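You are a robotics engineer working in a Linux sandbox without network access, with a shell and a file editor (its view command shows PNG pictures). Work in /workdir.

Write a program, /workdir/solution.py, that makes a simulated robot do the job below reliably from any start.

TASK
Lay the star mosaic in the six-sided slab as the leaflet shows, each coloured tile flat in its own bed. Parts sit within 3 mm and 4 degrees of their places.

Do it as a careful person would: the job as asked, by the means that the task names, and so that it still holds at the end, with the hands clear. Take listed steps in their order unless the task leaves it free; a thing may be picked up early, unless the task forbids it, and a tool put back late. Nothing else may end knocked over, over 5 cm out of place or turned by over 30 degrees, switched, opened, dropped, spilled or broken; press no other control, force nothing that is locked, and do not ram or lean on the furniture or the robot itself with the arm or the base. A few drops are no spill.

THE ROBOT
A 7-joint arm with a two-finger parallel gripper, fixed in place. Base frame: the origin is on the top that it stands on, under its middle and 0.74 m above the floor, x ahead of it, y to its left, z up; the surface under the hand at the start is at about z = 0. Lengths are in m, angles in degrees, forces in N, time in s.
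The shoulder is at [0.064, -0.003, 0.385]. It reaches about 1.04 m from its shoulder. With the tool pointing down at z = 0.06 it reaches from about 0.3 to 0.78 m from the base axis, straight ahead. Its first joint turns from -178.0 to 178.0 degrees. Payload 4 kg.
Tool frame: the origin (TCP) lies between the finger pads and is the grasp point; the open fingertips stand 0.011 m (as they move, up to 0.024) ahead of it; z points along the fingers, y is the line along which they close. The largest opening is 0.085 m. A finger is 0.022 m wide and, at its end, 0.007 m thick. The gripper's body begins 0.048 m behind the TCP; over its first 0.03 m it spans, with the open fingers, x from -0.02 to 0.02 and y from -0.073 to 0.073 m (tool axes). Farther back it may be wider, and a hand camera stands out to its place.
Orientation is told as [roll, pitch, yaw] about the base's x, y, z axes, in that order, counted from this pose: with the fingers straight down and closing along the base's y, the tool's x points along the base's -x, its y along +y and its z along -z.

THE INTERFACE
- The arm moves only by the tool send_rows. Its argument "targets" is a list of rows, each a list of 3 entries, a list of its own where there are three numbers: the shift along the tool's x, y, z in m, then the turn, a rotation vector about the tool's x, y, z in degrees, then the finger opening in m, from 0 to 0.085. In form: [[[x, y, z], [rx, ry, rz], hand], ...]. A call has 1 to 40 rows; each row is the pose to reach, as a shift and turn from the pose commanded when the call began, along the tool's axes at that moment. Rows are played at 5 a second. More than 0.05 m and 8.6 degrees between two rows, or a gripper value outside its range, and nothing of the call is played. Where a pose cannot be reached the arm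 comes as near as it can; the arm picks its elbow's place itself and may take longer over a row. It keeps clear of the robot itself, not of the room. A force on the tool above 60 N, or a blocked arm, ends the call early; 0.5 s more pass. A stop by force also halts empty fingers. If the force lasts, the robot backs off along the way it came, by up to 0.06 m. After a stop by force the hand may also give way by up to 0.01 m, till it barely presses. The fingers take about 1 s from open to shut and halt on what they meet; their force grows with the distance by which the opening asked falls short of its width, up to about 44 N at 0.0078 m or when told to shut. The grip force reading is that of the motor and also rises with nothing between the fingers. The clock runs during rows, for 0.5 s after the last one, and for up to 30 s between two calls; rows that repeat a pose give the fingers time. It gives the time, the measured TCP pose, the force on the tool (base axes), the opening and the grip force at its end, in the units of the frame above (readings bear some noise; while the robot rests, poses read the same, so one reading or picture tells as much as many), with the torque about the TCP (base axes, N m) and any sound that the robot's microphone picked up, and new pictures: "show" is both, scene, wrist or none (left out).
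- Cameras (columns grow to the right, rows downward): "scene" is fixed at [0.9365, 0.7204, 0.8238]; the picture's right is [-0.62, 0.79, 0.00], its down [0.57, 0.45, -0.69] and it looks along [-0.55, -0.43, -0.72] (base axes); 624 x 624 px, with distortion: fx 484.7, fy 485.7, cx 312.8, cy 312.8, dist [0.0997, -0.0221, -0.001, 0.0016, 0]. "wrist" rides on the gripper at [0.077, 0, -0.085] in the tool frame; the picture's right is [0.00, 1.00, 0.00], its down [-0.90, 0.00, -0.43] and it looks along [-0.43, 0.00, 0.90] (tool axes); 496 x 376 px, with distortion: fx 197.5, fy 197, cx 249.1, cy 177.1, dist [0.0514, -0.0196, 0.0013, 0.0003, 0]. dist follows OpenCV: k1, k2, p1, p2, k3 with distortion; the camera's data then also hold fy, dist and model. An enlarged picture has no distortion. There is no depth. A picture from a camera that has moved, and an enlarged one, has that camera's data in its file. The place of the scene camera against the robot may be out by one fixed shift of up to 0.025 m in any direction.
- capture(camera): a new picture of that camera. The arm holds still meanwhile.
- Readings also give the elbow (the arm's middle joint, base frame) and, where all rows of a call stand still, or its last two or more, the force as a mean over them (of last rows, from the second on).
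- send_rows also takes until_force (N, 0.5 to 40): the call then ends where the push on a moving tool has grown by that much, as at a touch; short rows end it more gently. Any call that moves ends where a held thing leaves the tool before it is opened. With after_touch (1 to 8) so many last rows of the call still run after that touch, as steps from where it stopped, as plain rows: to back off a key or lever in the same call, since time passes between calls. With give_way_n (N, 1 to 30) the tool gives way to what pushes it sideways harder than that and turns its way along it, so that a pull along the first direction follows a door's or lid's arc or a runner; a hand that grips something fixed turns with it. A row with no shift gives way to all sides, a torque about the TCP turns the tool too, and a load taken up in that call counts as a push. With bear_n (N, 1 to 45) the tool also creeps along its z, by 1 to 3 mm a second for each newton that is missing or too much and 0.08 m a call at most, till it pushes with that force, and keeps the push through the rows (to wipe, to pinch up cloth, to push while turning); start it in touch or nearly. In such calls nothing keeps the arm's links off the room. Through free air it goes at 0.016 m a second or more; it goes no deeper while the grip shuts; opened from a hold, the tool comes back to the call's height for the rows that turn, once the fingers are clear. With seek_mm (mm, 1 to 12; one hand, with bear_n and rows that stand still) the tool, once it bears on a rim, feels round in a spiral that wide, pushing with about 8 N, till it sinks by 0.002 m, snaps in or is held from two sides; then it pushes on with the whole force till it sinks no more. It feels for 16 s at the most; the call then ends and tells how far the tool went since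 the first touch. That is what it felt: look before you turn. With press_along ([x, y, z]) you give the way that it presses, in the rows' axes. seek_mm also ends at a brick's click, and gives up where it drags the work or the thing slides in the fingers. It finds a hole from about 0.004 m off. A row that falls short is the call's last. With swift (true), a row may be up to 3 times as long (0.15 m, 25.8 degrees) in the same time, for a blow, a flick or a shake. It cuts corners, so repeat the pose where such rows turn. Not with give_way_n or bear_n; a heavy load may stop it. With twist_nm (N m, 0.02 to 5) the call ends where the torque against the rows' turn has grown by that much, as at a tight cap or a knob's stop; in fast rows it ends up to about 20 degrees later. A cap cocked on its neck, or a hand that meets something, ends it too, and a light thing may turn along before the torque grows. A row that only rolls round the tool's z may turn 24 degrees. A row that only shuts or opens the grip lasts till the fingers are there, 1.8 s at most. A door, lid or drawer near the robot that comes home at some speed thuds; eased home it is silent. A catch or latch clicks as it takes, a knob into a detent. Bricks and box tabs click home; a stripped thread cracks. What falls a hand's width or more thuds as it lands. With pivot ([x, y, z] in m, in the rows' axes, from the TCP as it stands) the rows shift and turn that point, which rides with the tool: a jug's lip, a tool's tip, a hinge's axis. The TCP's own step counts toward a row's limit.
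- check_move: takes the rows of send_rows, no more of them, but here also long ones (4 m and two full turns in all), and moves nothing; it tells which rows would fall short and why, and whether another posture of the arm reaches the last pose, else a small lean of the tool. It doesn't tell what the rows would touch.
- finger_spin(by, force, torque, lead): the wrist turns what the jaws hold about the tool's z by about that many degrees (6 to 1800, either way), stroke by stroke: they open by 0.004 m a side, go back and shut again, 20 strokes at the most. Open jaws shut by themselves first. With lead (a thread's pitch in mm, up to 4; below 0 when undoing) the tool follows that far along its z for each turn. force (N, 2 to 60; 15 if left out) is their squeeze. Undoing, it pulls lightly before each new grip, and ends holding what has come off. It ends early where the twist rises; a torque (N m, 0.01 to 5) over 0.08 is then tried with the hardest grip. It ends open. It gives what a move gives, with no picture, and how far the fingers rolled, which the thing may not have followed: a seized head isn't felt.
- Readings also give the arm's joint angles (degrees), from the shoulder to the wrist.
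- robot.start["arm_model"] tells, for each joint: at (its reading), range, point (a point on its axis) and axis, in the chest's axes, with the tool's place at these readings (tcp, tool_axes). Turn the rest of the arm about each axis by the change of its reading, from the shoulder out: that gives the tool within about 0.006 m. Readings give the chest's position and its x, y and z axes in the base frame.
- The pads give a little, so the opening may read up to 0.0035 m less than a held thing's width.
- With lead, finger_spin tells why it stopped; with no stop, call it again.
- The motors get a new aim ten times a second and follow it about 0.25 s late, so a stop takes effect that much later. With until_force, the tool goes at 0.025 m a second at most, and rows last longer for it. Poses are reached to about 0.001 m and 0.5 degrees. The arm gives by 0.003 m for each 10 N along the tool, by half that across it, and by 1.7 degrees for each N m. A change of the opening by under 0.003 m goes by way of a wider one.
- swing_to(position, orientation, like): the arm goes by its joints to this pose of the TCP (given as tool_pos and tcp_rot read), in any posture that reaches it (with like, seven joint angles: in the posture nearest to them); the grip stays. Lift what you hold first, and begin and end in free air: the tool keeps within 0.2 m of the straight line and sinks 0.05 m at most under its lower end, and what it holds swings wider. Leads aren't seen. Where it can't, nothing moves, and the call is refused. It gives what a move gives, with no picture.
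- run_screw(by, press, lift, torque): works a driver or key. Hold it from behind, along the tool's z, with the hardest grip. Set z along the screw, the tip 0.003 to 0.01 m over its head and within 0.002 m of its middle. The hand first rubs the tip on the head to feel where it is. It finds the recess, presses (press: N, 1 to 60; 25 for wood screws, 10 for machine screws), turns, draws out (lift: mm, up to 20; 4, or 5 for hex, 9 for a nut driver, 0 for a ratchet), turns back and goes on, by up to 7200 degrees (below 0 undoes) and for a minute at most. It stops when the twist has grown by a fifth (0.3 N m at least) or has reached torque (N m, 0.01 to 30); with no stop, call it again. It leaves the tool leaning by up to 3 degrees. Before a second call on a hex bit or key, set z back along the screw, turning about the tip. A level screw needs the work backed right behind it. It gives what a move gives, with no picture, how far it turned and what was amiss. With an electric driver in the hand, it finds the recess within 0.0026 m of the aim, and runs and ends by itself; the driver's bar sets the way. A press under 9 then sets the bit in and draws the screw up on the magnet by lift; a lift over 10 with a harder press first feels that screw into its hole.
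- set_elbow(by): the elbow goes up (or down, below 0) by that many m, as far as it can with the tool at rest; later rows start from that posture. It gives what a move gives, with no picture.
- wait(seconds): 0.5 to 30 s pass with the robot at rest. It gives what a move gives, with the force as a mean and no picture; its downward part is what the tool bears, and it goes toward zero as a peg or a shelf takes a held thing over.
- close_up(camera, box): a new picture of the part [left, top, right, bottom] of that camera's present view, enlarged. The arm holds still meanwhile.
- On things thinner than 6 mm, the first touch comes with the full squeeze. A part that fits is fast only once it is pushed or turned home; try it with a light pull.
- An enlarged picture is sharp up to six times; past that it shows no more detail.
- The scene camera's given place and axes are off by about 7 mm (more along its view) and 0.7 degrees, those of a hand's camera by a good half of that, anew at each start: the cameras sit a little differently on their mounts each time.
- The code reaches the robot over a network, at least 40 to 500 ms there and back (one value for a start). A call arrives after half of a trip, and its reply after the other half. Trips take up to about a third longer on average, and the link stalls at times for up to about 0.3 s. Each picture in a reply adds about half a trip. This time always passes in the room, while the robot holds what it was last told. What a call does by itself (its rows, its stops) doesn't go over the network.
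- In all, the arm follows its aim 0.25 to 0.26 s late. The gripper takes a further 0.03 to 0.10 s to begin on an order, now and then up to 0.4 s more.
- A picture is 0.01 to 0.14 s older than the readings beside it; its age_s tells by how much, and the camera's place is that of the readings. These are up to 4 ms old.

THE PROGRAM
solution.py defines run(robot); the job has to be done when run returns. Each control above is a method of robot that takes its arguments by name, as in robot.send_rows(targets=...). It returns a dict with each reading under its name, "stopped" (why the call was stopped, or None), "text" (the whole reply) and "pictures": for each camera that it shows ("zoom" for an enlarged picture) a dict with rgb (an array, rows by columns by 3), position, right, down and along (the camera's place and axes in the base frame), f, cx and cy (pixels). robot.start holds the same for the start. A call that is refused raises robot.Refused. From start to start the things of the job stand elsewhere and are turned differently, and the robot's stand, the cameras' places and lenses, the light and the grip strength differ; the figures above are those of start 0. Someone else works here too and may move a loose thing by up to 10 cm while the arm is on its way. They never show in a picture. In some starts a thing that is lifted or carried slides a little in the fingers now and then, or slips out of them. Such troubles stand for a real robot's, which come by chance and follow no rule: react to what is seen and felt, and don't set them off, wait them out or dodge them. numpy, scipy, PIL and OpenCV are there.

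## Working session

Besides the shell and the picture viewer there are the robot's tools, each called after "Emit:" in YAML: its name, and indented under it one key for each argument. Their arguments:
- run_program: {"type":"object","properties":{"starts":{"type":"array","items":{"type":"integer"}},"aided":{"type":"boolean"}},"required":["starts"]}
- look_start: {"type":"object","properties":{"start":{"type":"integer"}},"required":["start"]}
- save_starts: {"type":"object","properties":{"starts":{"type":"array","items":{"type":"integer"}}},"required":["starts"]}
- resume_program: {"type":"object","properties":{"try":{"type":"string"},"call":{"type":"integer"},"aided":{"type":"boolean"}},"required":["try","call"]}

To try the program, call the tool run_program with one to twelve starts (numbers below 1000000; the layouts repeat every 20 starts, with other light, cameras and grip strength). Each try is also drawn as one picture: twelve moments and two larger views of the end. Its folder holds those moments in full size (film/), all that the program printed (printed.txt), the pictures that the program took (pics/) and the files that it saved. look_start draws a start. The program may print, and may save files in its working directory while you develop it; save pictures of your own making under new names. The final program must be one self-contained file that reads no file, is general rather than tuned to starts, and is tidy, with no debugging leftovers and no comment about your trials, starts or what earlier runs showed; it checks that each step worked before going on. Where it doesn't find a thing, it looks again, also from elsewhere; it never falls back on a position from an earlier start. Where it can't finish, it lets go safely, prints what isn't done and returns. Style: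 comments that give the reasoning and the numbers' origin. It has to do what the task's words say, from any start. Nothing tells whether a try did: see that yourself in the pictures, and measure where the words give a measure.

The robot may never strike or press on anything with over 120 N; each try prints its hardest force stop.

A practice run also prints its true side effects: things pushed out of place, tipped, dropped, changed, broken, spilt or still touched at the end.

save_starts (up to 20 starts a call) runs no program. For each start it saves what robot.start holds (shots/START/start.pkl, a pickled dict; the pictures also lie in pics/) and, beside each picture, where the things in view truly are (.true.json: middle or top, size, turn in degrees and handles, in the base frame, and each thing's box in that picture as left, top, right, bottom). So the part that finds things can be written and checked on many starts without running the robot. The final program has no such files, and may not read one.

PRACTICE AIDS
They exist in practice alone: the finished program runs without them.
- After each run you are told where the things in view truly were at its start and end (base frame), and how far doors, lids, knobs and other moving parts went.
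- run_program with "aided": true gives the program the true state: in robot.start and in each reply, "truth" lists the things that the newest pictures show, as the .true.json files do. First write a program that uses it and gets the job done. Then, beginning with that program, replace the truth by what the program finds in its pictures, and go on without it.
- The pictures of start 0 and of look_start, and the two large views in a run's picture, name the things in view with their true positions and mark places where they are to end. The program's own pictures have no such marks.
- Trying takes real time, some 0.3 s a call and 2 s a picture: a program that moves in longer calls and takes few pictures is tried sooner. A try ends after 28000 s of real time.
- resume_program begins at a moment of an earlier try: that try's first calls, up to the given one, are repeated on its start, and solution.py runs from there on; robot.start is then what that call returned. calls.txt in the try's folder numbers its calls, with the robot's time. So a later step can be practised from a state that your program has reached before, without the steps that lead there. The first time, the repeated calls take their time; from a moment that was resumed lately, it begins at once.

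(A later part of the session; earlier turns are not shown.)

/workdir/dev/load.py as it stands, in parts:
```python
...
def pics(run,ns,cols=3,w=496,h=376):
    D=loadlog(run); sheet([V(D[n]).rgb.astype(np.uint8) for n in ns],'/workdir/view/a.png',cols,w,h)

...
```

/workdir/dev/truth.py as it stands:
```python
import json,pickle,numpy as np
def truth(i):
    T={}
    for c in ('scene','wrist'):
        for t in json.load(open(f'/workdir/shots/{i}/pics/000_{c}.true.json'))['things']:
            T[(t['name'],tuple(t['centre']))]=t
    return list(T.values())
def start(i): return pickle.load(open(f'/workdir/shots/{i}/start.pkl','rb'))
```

```bash
cd /workdir && sed -n 300,365p runs/013_start128/out.txt | cut -c1-170; echo .....; sed -n 728,756p runs/013_start124/out.txt | cut -c1-170
```

```text
  note_tiles -> (t1.50(309,-98)) #53 n=1
  go -> True [23.47, 0.33, 0.24, -283.34, 0.0, 0.0] j[54, 19, 39, 124, -17, 43, -84] sunk0.01
  note_tiles -> (r1.26(377,136)) #54 n=1
  go -> True [34.55, 0.37, 0.14, -294.53, 0.0, 0.0] j[54, 35, 28, 121, -32, 31, -83] sunk0.01
  note_tiles -> (r1.37(377,132)) #55 n=1
  inspect red <376.7 131.6 9.0 y70.0 t0.0> @403
    go -> True [32.81, 0.38, 0.08, -304.99, 0.0, 0.0] j[48, 44, 22, 120, -42, 24, -84] sunk0.01
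    best -> (0.921,<377.7 131.8 20.8 y62.6 t0.0>) #56 [err [ 0.7 -0.2 -2.2] y0.6 tilt7 red ti]
    shows_its_back -> False [err [ 0.7 -0.2 -2.2] y0.6 tilt7 red ti]
  = -> (<377.7 131.8 20.8 y62.6 t0.0>,(lay,move)) 
  seated red 330 @407
    go -> True [31.48, 0.39, 0.1, -313.86, 0.0, 0.0] j[51, 44, 28, 119, -44, 27, -92] sunk0.02
    fit_slab -> (0.556,<353.4 94.1 0.0 y86.0 t0.0>) #57 [err [ 1.4  0.1 -9. ] y1.0 tilt0 six-si]
    seatfit 0.61 <1.1 -0.0 2.2 y3.5 t0.0> #57 [err [ 1.2 -1.1 -0. ] y-2.6 tilt7 red ti]
  = -> False 
  fit_slab -> (0.877,<353.2 94.1 0.0 y85.9 t0.0>) #58 [err [ 1.2  0.1 -9. ] y0.9 tilt0 six-si]
  seated red 330 @410
    go -> True [29.93, 0.4, 0.1, -321.89, 0.0, 0.0] j[51, 45, 30, 117, -46, 30, -99] sunk0.02
    fit_slab -> (0.667,<353.0 93.9 0.0 y86.0 t0.0>) #59 [err [ 1.  -0.1 -9. ] y1.0 tilt0 six-si]
    seatfit 0.71 <-0.0 0.1 4.3 y2.1 t0.0> #59 [err [ 0.1 -2.2  2.1] y-4.0 tilt7 red ti]
  = -> True 
= -> True 
fill blue 0 @414
  go -> True [-67.57, 0.28, 0.14, -331.06, 0.0, 0.0] j[-27, 38, 56, 139, -62, 35, -85] sunk0.04
  note_tiles -> (b1.42(109,-212),t0.98(315,-76)) #60 n=2
  take blue <108.7 -211.6 9.0 y80.0 t0.0> 0 (lay,move) @420
      ELBOW {'by': 0.03948636519319648} [ -45   30   30  138  -43   21 -106] 3.3000000000000114
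    go -> True [-78.49, 0.22, 0.06, -231.51, 7.83, 6.22] j[-95, 46, -9, 142, -13, 0, -28] sunk0.00
    best -> (0.973,<109.8 -210.0 7.0 y84.3 t0.0>) #61 [err [-0.2 -0.  -0. ] y0.3 tilt0 blue t]
    go -> True [-78.03, 0.22, 0.06, -227.7, 7.4, 6.73] j[-94, 46, -9, 142, -12, 0, -27] sunk0.00
    close_on <109.8 -210.0 7.0 y84.3 t0.0> (<108.8 -211.5 32.2 y-125.7 t10.0>,60,lay) @431
      feel -> True err [-0.8 -0.8  1.4] F[-0.5, -0.2, -0.2]
      feel -> True err [ 0.2  0.5 -0.7] F[1.2, -0.3, -1.0]
      grip 0.000 -> None 0.0384
    = -> True 
  = -> (<108.8 -211.5 32.2 y-125.7 t10.0>,60,lay) 
  lay blue 0 @438
    go -> True [29.29, 0.34, 0.07, -243.34, 8.94, 4.49] j[15, 45, -9, 122, -7, 19, -49] sunk-0.00
      best -> (0.944,<357.9 168.4 46.6 y176.1 t4.1>) #62 [err [-0.1  0.4 -0.4] y0.1 tilt5 blue t]
    measure_held -> True <3.5 -0.0 27.5 y148.9 t14.0>
    fit_slab -> (0.825,<353.7 94.1 0.0 y85.5 t0.0>) #63 [err [ 1.7  0.1 -9. ] y0.5 tilt0 six-si]
    feel -> True err [ 0.9  0.2 -1.1] F[0.6, -0.5, -0.2]
    feel -> True err [0.  0.5 1. ] F[0.3, -0.1, -0.7]
    feel -> True err [ 0.1  0.6 -0.4] F[-0.2, -0.3, -0.3]
    feel -> True err [ 0.4 -1.1 -0.2] F[-0.5, 0.3, -1.1]
    feel -> True err [0.5 0.3 0. ] F[0.9, -0.7, -0.6]
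    grip 0.046 -> None 0.0464
  = -> True 
  seated blue 0 @455
    go -> True [41.67, 0.32, 0.1, -256.12, 0.0, 0.0] j[43, 38, 3, 132, -10, 10, -66] sunk-0.00
    fit_slab -> (0.702,<352.8 95.1 0.0 y85.9 t0.0>) #64 [err [ 0.8  1.1 -9. ] y0.9 tilt0 six-si]
    seatfit 0.89 <-0.1 -0.3 1.1 y0.3 t0.0> #64 [err [0.3 0.2 0.9] y1.2 tilt0 blue t]
  = -> True 
= -> True 
fill blue 180 @457
  go -> True [72.57, 0.52, 0.14, -263.95, 0.0, 0.0] j[75, 46, 3, 90, -4, 45, -81] sunk0.00
  note_tiles -> (b1.32(291,481),w1.12(197,351),w1.06(197,455)) #65 n=3
  take blue <290.7 481.4 9.0 y170.0 t0.0> 180 (lay,move) @462
    go -> True [64.4, 0.53, 0.06, -284.4, 0.0, 0.0] j[70, 55, 9, 88, -12, 37, -94] sunk-0.00
    best -> (0.978,<292.1 480.7 15.0 y168.6 t0.0>) #66 [err [ 0.1 -0.3 -0. ] y0.6 tilt0 blue t]
    go -> True [64.23, 0.53, 0.07, -285.67, -0.0, 0.0] j[70, 55, 10, 88, -13, 38, -96] sunk0.00
    close_on <292.1 480.7 15.0 y168.6 t0.0> (<292.1 480.7 39.6 y-41.4 t0.0>,60,lay) @471
      feel -> True err [ 0.9 -0.5 -0.9] F[-0.4, 0.2, -1.1]
      feel -> True err [ 0.3 -0.4 -0.3] F[0.5, -0.1, -0.3]
      grip 0.000 -> None 0.0387
    = -> True 
.....
= -> True 
seated blue 0 @881
  go -> True [54.78, 0.44, 0.09, -326.55, 0.0, 0.0] j[71, 47, 25, 110, -37, 31, -113] sunk0.01
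  fit_slab -> (0.682,<318.5 204.7 -0.0 y91.5 t0.0>) #185 [err [ 3.5 -0.3 -9. ] y1.5 tilt0 six-si]
  seatfit 0.68 <-0.2 -0.0 2.3 y1.7 t0.0> #185 [err [-1.3  1.7  0.1] y2.2 tilt8 blue t]
= -> False 
fit_slab -> (0.875,<318.4 204.7 -0.0 y91.5 t0.0>) #186 [err [ 3.4 -0.3 -9. ] y1.5 tilt0 six-si]
seated blue 0 @882
  go -> True [53.56, 0.44, 0.09, -332.41, 0.0, 0.0] j[72, 48, 28, 108, -38, 34, -118] sunk0.02
  fit_slab -> (0.738,<318.5 204.7 -0.0 y91.5 t0.0>) #187 [err [ 3.5 -0.3 -9. ] y1.5 tilt0 six-si]
  seatfit 0.66 <-0.5 0.0 2.3 y1.4 t0.0> #187 [err [-1.   1.6  0.1] y1.9 tilt8 blue t]
= -> False 
square_up 0 @884
  go -> True [47.48, 0.38, 0.07, -256.02, 0.0, -0.0] j[52, 44, 6, 120, -15, 17, -62] sunk0.00
  feel -> True err [ 0.1 -1.3  0.8] F[0.3, 0.5, 0.0]
  feel -> True err [ 0.4  0.5 -0.7] F[-0.7, 0.4, -0.1]
  grip 0.039 -> None 0.0389
  grip 0.050 -> None 0.05
  go -> True [47.48, 0.38, 0.07, -196.02, 0.0, -0.0] j[44, 45, -4, 120, 11, 16, -26] sunk0.00
  feel -> True err [-0.1 -0.4 -0.6] F[-0.2, -0.2, -0.5]
  grip 0.039 -> None 0.0395
  grip 0.050 -> None 0.0501
= -> None 
seated blue 0 @900
  go -> True [50.77, 0.3, 0.09, -199.39, 0.0, 0.0] j[49, 39, -2, 134, 10, 8, -29] sunk0.00
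  fit_slab -> (0.577,<316.2 205.9 -0.0 y91.3 t0.0>) #188 [err [ 1.2  0.9 -9. ] y1.3 tilt0 six-si]
  seatfit 0.89 <-2.2 0.3 1.0 y2.2 t0.0> #188 [err [-1.3  1.7 -1.2] y1.6 tilt8 blue t]
= -> True 
seated teal 60 @901
```

```bash
cd /workdir && sed -n 58,240p runs/013_start126/out.txt | cut -c1-150 | awk 'NR<25 || NR>160'; grep -c CHECK runs/013*/out.txt; grep -h "held thing left" runs/013*/out.txt | wc -l; grep -c "held thing left" runs/013*/out.txt
```

```text
fill yellow 150 @75
  go -> True [-48.34, 0.2, 0.13, -46.46, -7.49, 18.54] j[-57, 38, -22, 135, 32, 34, 92] sunk0.01
  note_tiles -> (y1.47(155,-60)) #14 n=1
  take yellow <155.1 -60.0 9.0 y80.0 t0.0> 150 (lay,move) @79
      CHECK would fall short: row 3, 4, 5, 6, 7, 8 (row 3: the arm would meet the robot's body; short by 0.004 m and 1.0 degrees; no clear posture rea
      CHECK would fall short: row 5, 6, 7, 8, 9, 10 (row 5: the arm would meet the robot's body; short by 0.016 m and 1.0 degrees; no clear posture re
      CHECK would fall short: row 9, 10, 11, 12, 13, 14 (row 9: the arm would meet the robot's body; short by 0.015 m and 0.0 degrees; no clear postur
      CHECK would fall short: row 15, 16, 17, 18, 19 (row 15: the arm would meet the robot's body; short by 0.022 m and 0.0 degrees; no clear posture 
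    go -> False [-37.85, 0.13, 0.06, -32.15, 15.97, 25.4] j[-57, 38, -22, 135, 32, 34, 92] sunk0.01
      CHECK would fall short: row 18, 19, 20, 21, 22, 23 (row 18: the arm would meet the robot's body; short by 0.004 m and 6.0 degrees; no clear post
      CHECK would fall short: row 20, 21, 22, 23, 24, 25 (row 20: the arm would meet the robot's body; short by 0.016 m and 3.0 degrees; no clear post
      CHECK would fall short: row 24, 25, 26, 27, 28, 29 (row 24: the arm would meet the robot's body; short by 0.013 m and 0.0 degrees; no clear post
      CHECK would fall short: row 30, 31, 32, 33, 34 (row 30: the arm would meet the robot's body; short by 0.021 m and 0.0 degrees; no clear posture 
    go -> False [-37.85, 0.13, 0.06, -212.15, 15.97, 25.4] j[-57, 38, -22, 135, 32, 34, 92] sunk0.01
      CHECK would fall short: row 4, 5, 6, 7, 8, 9, 10 (row 4: the arm would meet the robot's body; short by 0.004 m and 2.0 degrees; no clear posture
      CHECK would fall short: row 6, 7, 8, 9, 10, 11, 12 (row 6: the arm would meet the robot's body; short by 0.017 m and 2.0 degrees; no clear postu
      CHECK would fall short: row 10, 11, 12, 13, 14, 15, 16 (row 10: the arm would meet the robot's body; short by 0.017 m and 0.0 degrees; no clear 
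      CHECK would fall short: row 16, 17, 18, 19, 20, 21 (row 16: the arm would meet the robot's body; short by 0.024 m and 0.0 degrees; no clear post
    go -> False [-39.16, 0.13, 0.05, -30.84, 20.5, 34.35] j[-57, 38, -22, 135, 32, 34, 92] sunk0.01
      CHECK would fall short: row 5, 6, 7, 8, 9, 10, 11 (row 5: the arm would meet the robot's body; short by 0.013 m and 9.0 degrees; no clear postur
      CHECK would fall short: row 8, 9, 10, 11, 12, 13 (row 8: the arm would meet the robot's body; short by 0.022 m and 4.0 degrees; no clear posture
      CHECK would fall short: row 10, 11, 12, 13, 14, 15, 16, 17 (row 10: the arm would meet the robot's body; short by 0.036 m and 6.0 degrees; no cl
      CHECK would fall short: row 13, 14, 15, 16, 17, 18, 19, 20, 21, 22 (row 13: the arm would meet the robot's body; short by 0.01 m and 2.0 degrees
    go -> False [-45.75, 0.11, 0.05, -84.25, 39.8, 4.0] j[-57, 38, -22, 135, 32, 34, 92] sunk0.01
      CHECK would fall short: row 11, 12, 13, 14, 15, 16, 17, 18, 19, 20, 21, 22 (row 11: the arm would meet the robot's body; short by 0.016 m and 5.
      CHECK would fall short: row 11, 12, 13, 14, 15, 16, 17, 18, 19, 20, 21, 22, 23, 24, 25, 26, 27, 28 (row 11: the arm would meet the robot's body;
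    go -> False [-15.72, 0.08, 0.04, -235.31, -49.33, -34.15] j[-1, 47, 20, 143, -58, 23, -46] sunk0.01
      CHECK would fall short: row 9, 10, 11, 12, 13, 14 (row 9: the arm would meet the robot's body; short by 0.01 m and 8.0 degrees; no clear posture
      CHECK would fall short: row 11, 12, 13, 14, 15, 16, 17 (row 11: the arm would meet the robot's body; short by 0.017 m and 3.0 degrees; no clear 
      CHECK would fall short: row 15, 16, 17, 18, 19, 20, 21 (row 15: the arm would meet the robot's body; short by 0.016 m and 0.0 degrees; no clear 
      CHECK would fall short: row 21, 22, 23, 24, 25, 26 (row 21: the arm would meet the robot's body; short by 0.025 m and 0.0 degrees; no clear post
    go -> False [-41.01, 0.14, 0.05, -210.02, 25.02, 43.29] j[-1, 47, 20, 143, -58, 23, -46] sunk0.01
    go -> True [-29.4, 0.12, 0.05, -161.62, -9.46, 28.47] j[-14, 55, 7, 138, -6, 17, 15] sunk-0.00
    best -> (0.971,<153.1 -59.5 7.0 y78.1 t0.0>) #17 [err [ 0.1 -0.5 -0. ] y-1.9 tilt0 yellow]
    go -> True [-29.8, 0.13, 0.05, -162.05, -9.25, 28.54] j[-14, 55, 8, 137, -6, 18, 15] sunk0.00
    close_on <153.1 -59.5 7.0 y78.1 t0.0> (<155.3 -59.9 23.5 y-11.9 t30.0>,0,move) @116
      feel -> True err [ 0.5  0.2 -0.9] F[1.2, -0.3, -0.2]
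      feel -> True err [0.4 0.6 0.1] F[-0.7, -0.2, 0.7]
      grip 0.000 -> None 0.0695
    = -> True 
  = -> (<155.3 -59.9 23.5 y-11.9 t30.0>,0,move) 
  set_down False @122
    go -> True [-30.84, 0.34, 0.06, -164.16, -8.19, 28.86] j[-19, 57, 11, 98, -4, 54, 15] sunk0.00
      STOPPED stopped in row 9: the force on the tool changed by as much as was aske [-0.1, -0.9, -0.1]
    feel -> False err [-0.6 -1.1  4.2] F[-0.1, -0.9, -0.1]
    grip 0.078 -> None 0.0777
  = -> None 
runs/013_start120/out.txt:49
runs/013_start122/out.txt:64
runs/013_start124/out.txt:0
runs/013_start126/out.txt:124
runs/013_start127/out.txt:0
runs/013_start128/out.txt:14
11
runs/013_start120/out.txt:3
runs/013_start122/out.txt:3
runs/013_start124/out.txt:2
runs/013_start126/out.txt:2
runs/013_start127/out.txt:0
runs/013_start128/out.txt:1
```

```bash
cd /workdir && for r in runs/013_start12*; do echo $r; grep -B9 -A2 "held thing left" $r/out.txt | grep -v CHECK | grep "close_on\|lay \|set_down\|STOPPED\|measure_held\|go ->\|feel" | cut -c1-130; done | head -90; grep -h measure_held runs/013*/out.txt | awk '{print $6}' | sort -n | tr '\n' ' '
```

```text
runs/013_start120
    go -> True [-41.99, 0.46, 0.06, -108.32, 0.0, -0.0] j[-51, 52, -14, 104, 24, 27, 50] sunk0.01
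    close_on <399.7 -305.7 7.0 y-0.3 t0.0> (<399.7 -305.7 28.6 y29.7 t0.0>,120,lay) @61
      feel -> True err [-0.3 -1.3 -0.8] F[-0.4, 0.4, -0.3]
      feel -> True err [ 0.6 -0.1  0.4] F[0.2, 0.1, -0.8]
  lay yellow 30 @67
      STOPPED stopped in row 10: the held thing left the tool; the commanded pose is [-0.3, 2.8, 0.2]
    go -> False [43.06, 0.35, 0.07, -252.15, -0.0, 0.0] j[-1, 44, -2, 116, 3, 20, -3] sunk-0.00
    go -> True [69.57, 0.69, 0.06, -231.76, 0.0, 0.0] j[75, 75, 20, 40, -21, 68, -44] sunk0.01
    close_on <302.4 651.0 7.0 y47.8 t0.0> (<302.4 651.0 31.6 y17.8 t0.0>,60,lay) @337
      feel -> True err [-0.9  1.4 -0.3] F[-0.6, 0.2, -0.1]
      feel -> True err [-0.3 -0.3 -0.1] F[-0.8, 0.1, -0.5]
  lay blue 180 @344
      STOPPED stopped in row 10: the held thing left the tool; the commanded pose is [1.0, -0.7, -0.9]
    go -> False [24.22, 0.3, 0.07, -233.22, -0.0, -0.0] j[57, 50, 20, 102, -29, 33, -28] sunk0.01
    go -> True [-62.03, 0.31, 0.06, -311.85, 1.12, 2.81] j[-62, 44, 2, 131, -19, 8, -111] sunk0.00
    go -> True [-61.7, 0.31, 0.06, -312.66, -0.0, 0.0] j[-61, 44, 2, 133, -20, 3, -112] sunk0.00
    close_on <204.6 -268.6 7.0 y15.6 t0.0> (<204.6 -268.6 31.6 y165.6 t0.0>,60,lay) @454
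      feel -> True err [ 0.5  0.  -0.7] F[0.2, 0.3, 0.1]
  lay teal 240 @459
      STOPPED stopped in row 18: the held thing left the tool; the commanded pose is [0.4, 0.3, -0.9]
    go -> False [25.67, 0.38, 0.07, -174.69, -0.0, -0.0] j[-18, 42, -5, 126, 18, 12, -76] sunk-0.00
runs/013_start122
    go -> True [31.31, 0.56, 0.06, -151.36, -0.0, 0.0] j[24, 59, -14, 82, 18, 42, 15] sunk0.00
    go -> True [31.35, 0.56, 0.06, -151.38, 0.0, -0.0] j[23, 59, -14, 81, 18, 42, 15] sunk0.01
    close_on <539.0 291.8 7.0 y90.0 t0.0> (<539.0 291.8 31.6 y60.0 t0.0>,60,lay) @225
      feel -> True err [ 1.3 -0.6 -1.8] F[0.3, 0.1, -0.3]
      feel -> True err [0.1 0.2 0.4] F[0.4, -0.4, -0.9]
      STOPPED stopped in row 3: the held thing left the tool; the commanded pose is  [0.4, 0.3, 1.9]
    go -> True [-24.97, 0.31, 0.07, -245.35, -0.0, 0.0] j[-23, 43, 3, 133, -30, 4, -35] sunk-0.00
    close_on <338.5 -129.7 15.0 y59.7 t0.0> (<338.5 -129.7 39.6 y-90.3 t0.0>,120,lay) @365
      feel -> True err [ 1.6  0.7 -0.2] F[0.2, -0.3, -0.1]
      feel -> True err [-0.5  0.7  0. ] F[-0.5, 0.2, 0.1]
  lay teal 60 @371
      STOPPED stopped in row 4: the held thing left the tool; the commanded pose is  [-0.3, -0.6, -0.2]
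    go -> False [48.54, 0.32, 0.07, -319.06, 0.0, -0.0] j[-1, 41, 7, 133, -38, 8, -46] sunk-0.00
    go -> True [46.23, 0.71, 0.06, -227.43, -0.0, -0.0] j[48, 77, 6, 32, -6, 70, -45] sunk0.00
    close_on <549.9 511.4 7.0 y148.8 t0.0> (<549.9 511.4 31.6 y-1.2 t0.0>,120,lay) @444
      feel -> True err [-0.3 -1.7  0.3] F[0.3, -0.4, 0.1]
      feel -> True err [ 0.6 -0.8  0. ] F[0.5, -0.8, 0.3]
  lay white 120 @449
      STOPPED stopped in row 13: the held thing left the tool; the commanded pose is [0.4, 0.0, 0.3]
    go -> False [37.82, 0.27, 0.07, -248.23, 0.0, -0.0] j[37, 41, 0, 140, -17, -1, -51] sunk-0.00
runs/013_start124
    go -> True [28.63, 0.65, 0.06, -185.69, -0.0, -0.0] j[29, 67, 2, 58, -3, 56, -4] sunk-0.00
    close_on <628.0 310.0 7.0 y172.9 t0.0> (<628.0 310.0 31.6 y22.9 t0.0>,120,lay) @122
      feel -> True err [1.3 0.3 0.7] F[-0.5, 0.9, -0.3]
      feel -> True err [-0.3  0.1 -0.5] F[0.1, 0.0, 0.0]
  lay red 90 @127
      STOPPED stopped in row 7: the held thing left the tool; the commanded pose is  [0.0, 0.1, -0.3]
    go -> False [43.76, 0.29, 0.07, -192.32, -0.0, -0.0] j[37, 48, 1, 105, -1, 27, -8] sunk0.00
    go -> True [-57.61, 0.35, 0.06, -229.07, -0.0, -0.0] j[-56, 45, 2, 126, -9, 10, -40] sunk-0.00
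    close_on <246.9 -294.7 7.0 y103.3 t0.0> (<246.9 -294.7 31.6 y-106.7 t0.0>,60,lay) @259
      feel -> True err [-0.9  0.7 -0.9] F[-0.1, 0.5, 0.4]
      feel -> True err [-0.8 -0.5  0.1] F[0.4, -0.4, -0.8]
  lay blue 180 @264
      STOPPED stopped in row 9: the held thing left the tool; the commanded pose is  [-0.8, 0.4, -0.5]
    go -> False [26.04, 0.29, 0.07, -234.53, -0.0, -0.0] j[-7, 41, 2, 132, -8, 7, -44] sunk0.00
runs/013_start126
      feel -> True err [-0.4 -0.7 -0.5] F[-0.5, -0.1, 0.5]
  lay red 330 @250
    go -> True [43.83, 0.41, 0.07, -135.18, -0.0, 0.0] j[47, 46, 4, 113, -8, 22, 52] sunk-0.00
    measure_held -> True <0.6 0.5 24.1 y30.8 t0.4>
      STOPPED stopped in row 5: the held thing left the tool; the commanded pose is  [1.3, -0.3, 0.1]
    feel -> False err [ 1.  -0.2  4. ] F[1.3, -0.3, 0.1]
    go -> True [52.52, 0.56, 0.07, -104.51, 0.0, -0.0] j[54, 57, 2, 82, -3, 41, 78] sunk0.00
    close_on <401.3 445.2 15.0 y98.0 t0.0> (<401.3 445.2 39.6 y128.0 t0.0>,120,lay) @348
      feel -> True err [-0.3  0.8 -0.8] F[-0.7, -0.2, -0.6]
      feel -> True err [0.5 0.  0.2] F[0.2, 0.4, 0.2]
  lay teal 60 @354
      STOPPED stopped in row 5: the held thing left the tool; the commanded pose is  [-0.7, 0.9, -0.6]
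    go -> False [53.68, 0.36, 0.07, -144.56, -0.0, 0.0] j[57, 47, 7, 108, -12, 26, 63] sunk-0.00
runs/013_start127
runs/013_start128
      feel -> True err [ 0.3 -0.1 -0.1] F[1.1, 0.6, -0.8]
  lay red 330 @347
    go -> True [22.41, 0.34, 0.07, -176.52, -0.0, -0.0] j[25, 43, 5, 127, -19, 10, 23] sunk0.00
    measure_held -> True <-0.1 0.2 24.4 y-30.5 t0.1>
      STOPPED stopped in row 4: the held thing left the tool; the commanded pose is  [0.1, -0.3, -0.8]
    feel -> False err [ 0.2  0.5 11.3] F[0.1, -0.3, -0.8]
21.0 21.0 21.2 21.4 21.6 21.6 21.7 21.8 21.8 22.0 22.2 22.2 22.2 22.3 22.5 22.7 22.7 23.4 23.6 23.7 24.1 24.2 24.2 24.3 24.3 24.4 24.4 24.4 24.4 24.4 24.4 24.5 24.5 24.5 24.6 24.6 24.6 24.6 24.7 24.7 24.7 24.8 24.8 24.8 24.8 24.9 24.9 24.9 24.9 25.0 25.0 25.0 25.0 25.0 25.1 25.1 25.1 25.1 25.2 25.2 25.3 25.3 25.3 25.4 25.5 25.5 25.6 25.7 25.7 26.3 26.7 27.5 
```

```bash
cd /workdir && grep -c "shows_its_back -> True" runs/013*/out.txt; cat > /tmp/a.py <<'E'
exec(open('/workdir/dev/load.py').read())
pics('013_start124',[55,56,57,59,60,63])
E
python /tmp/a.py
```

```text
runs/013_start120/out.txt:0
runs/013_start122/out.txt:0
runs/013_start124/out.txt:0
runs/013_start126/out.txt:0
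runs/013_start127/out.txt:0
runs/013_start128/out.txt:0
```

View /workdir/view/a.png

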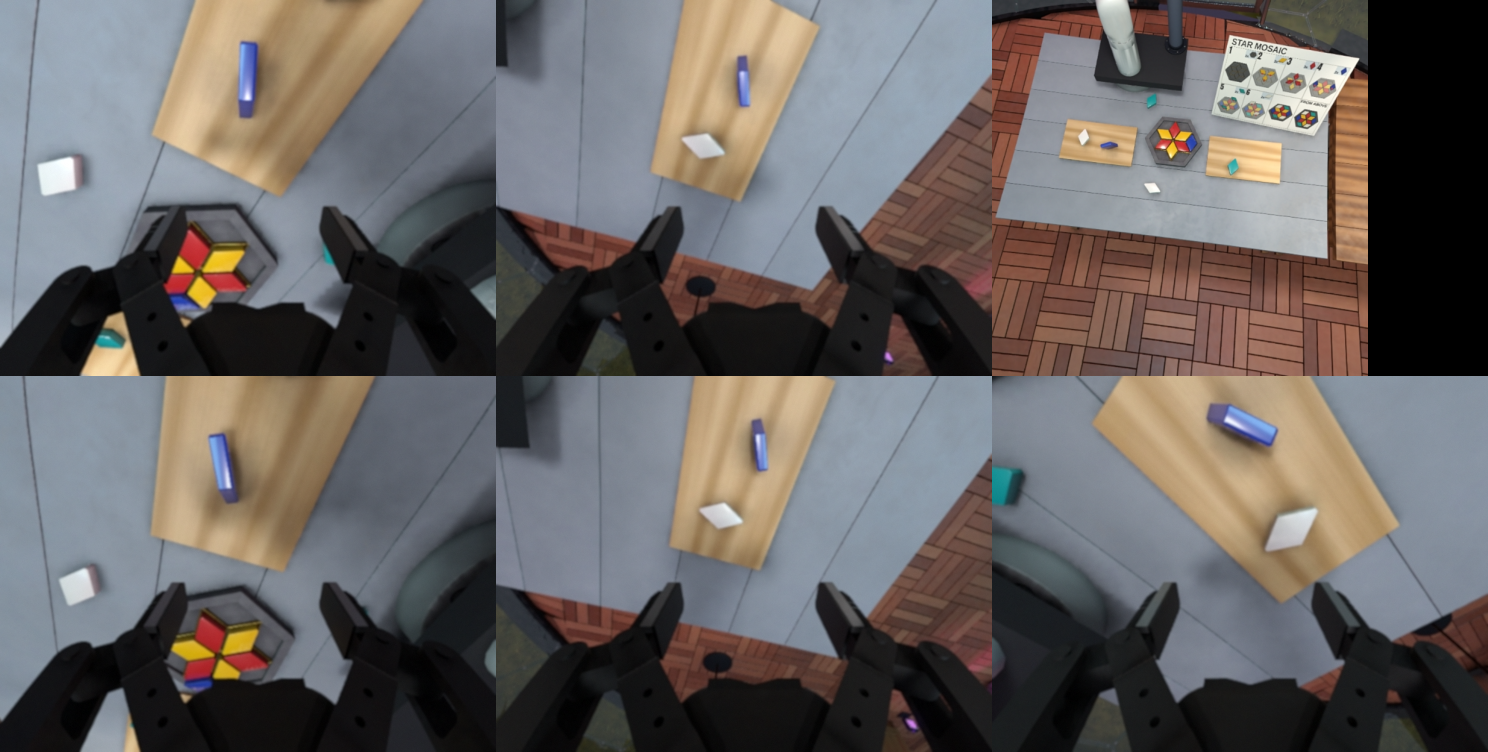

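```bash
cd /workdir && grep -h seatfit runs/013_start12*/out.txt | grep "tilt0 " | awk '{print $2}' | sort -n | head -30 | tr '\n' ' '; echo; grep -h seatfit runs/013_start12*/out.txt | grep "tilt0 " | wc -l;  grep -h seatfit runs/013_start12*/out.txt | grep "tilt0 " | awk '{print $5}' | sort -n | awk '{a[NR]=$1} END{for(i=0;i<=20;i++) printf "%s ", a[int(1+(NR-1)*i/20)]; print ""}'; grep -h -A3 "^ *seated" runs/013_start12*/out.txt | grep "go ->" | awk '{print $8,$9}' | sort | uniq -c | sort -rn | head
```

```text
0.50 0.55 0.55 0.82 0.82 0.84 0.84 0.87 0.87 0.87 0.89 0.89 0.89 0.89 0.89 0.89 0.89 0.89 0.89 0.89 0.92 0.92 0.92 0.92 0.92 0.92 0.92 0.92 0.92 0.95 
160
-1.5 -0.9 -0.5 -0.3 -0.1 -0.1 0.1 0.2 0.3 0.4 0.4 0.5 0.7 0.7 0.8 0.9 1.0 1.3 1.5 2.6 3.8 
    171 0.0, 0.0]
      1 0.33, 9.99]
      1 -0.08, 10.0]
```

```bash
cd /workdir && grep -B1 "seatfit 0.5[05]" runs/013_start12*/out.txt | cut -c1-170; cat dev/t_cal.py; grep -h "seatfit" runs/013_start12*/out.txt | grep "tilt0 " | sort -k5 -n | tail -8
```

```text
runs/013_start124/out.txt-  fit_slab -> (0.431,<319.0 206.8 -0.0 y91.4 t0.0>) #190 [err [ 4.   1.8 -9. ] y1.4 tilt0 six-si]
runs/013_start124/out.txt:  seatfit 0.55 <-0.2 0.0 0.4 y1.1 t0.0> #190 [err [4.7 2.8 0.2] y1.6 tilt0 teal t]
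--
runs/013_start126/out.txt-    fit_slab -> (0.250,<334.3 250.1 0.0 y88.5 t0.0>) #51 [err [-0.7  0.1 -9. ] y-1.5 tilt0 six-si]
runs/013_start126/out.txt:    seatfit 0.55 <0.4 0.6 -1.5 y0.3 t0.0> #51 [err [ 0.8  0.4 -1.7] y-1.3 tilt0 blue t]
--
runs/013_start127/out.txt-  fit_slab -> (0.396,<330.3 186.8 -0.0 y67.2 t0.0>) #79 [err [ 0.3 -1.2 -9. ] y-0.8 tilt0 six-si]
runs/013_start127/out.txt:  seatfit 0.50 <0.2 1.1 1.4 y0.1 t0.0> #79 [err [ 1.9 -1.   1.2] y-0.6 tilt0 yellow]
exec(open('/workdir/dev/load.py').read())
ims=[]
for run in sys.argv[1:]:
    L=pickle.load(open(f'runs/{run}/log.pkl','rb'))
    t0=time.time(); V,g,q,mount,slab,ts=calib_log(L)
    print(run,'q %.2f'%q,(mount.p*1000).round(1),Rotation.from_matrix(mount.R).as_rotvec(degrees=True).round(2),'slab',((slab.p-ts['centre'])*1000)[:2].round(1),round(wrap(slab.yaw-ts['yaw']),2),'%.1fs'%(time.time()-t0))
    for v in V:
        M=slab_marks(v,g,slab,0.0015); qq,s=fit_slab(v,g,slab,0.003)
        print('    rim mean/sd, brass sd',[(round(np.median(m.misses(slab)[m.weights>.3])*1000,2),round(np.std(m.misses(slab)[m.weights>.3])*1000,2)) for m in M].__repr__().replace('np.float64',''),'own fit %.2f'%qq,((s.p-slab.p)*1000).round(2)[:2],round(s.yaw-slab.yaw,2))
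    ims.append(draw(v,M,slab))
sheet(ims,'view/a.png',2,744,564)
    seatfit 1.00 <1.5 0.5 2.6 y-0.5 t0.0> #48 [err [0.  0.4 2.4] y-1.0 tilt0 red ti]
    seatfit 0.97 <-0.1 -0.7 2.9 y-0.0 t0.0> #45 [err [-0.5  1.4  2.7] y1.4 tilt0 red ti]
    seatfit 0.84 <0.0 1.0 3.1 y0.4 t0.0> #39 [err [-0.5 -0.   2.9] y-0.3 tilt0 red ti]
  seatfit 0.97 <-0.8 -0.3 3.3 y0.5 t0.0> #182 [err [ 2.2 -0.4  3.1] y0.9 tilt0 red ti]
  seatfit 0.97 <-0.9 -0.4 3.4 y0.5 t0.0> #140 [err [ 2.4 -0.1  3.2] y0.8 tilt0 red ti]
    seatfit 0.97 <0.0 0.4 3.6 y-0.2 t0.0> #43 [err [0.3 0.7 3.4] y1.8 tilt0 red ti]
    seatfit 0.97 <0.2 0.9 3.7 y0.2 t0.0> #43 [err [-1.3  0.1  3.5] y0.0 tilt0 red ti]
    seatfit 0.97 <1.2 1.0 3.8 y-0.0 t0.0> #18 [err [ 1.8 -0.2  3.6] y-0.9 tilt0 yellow]
```

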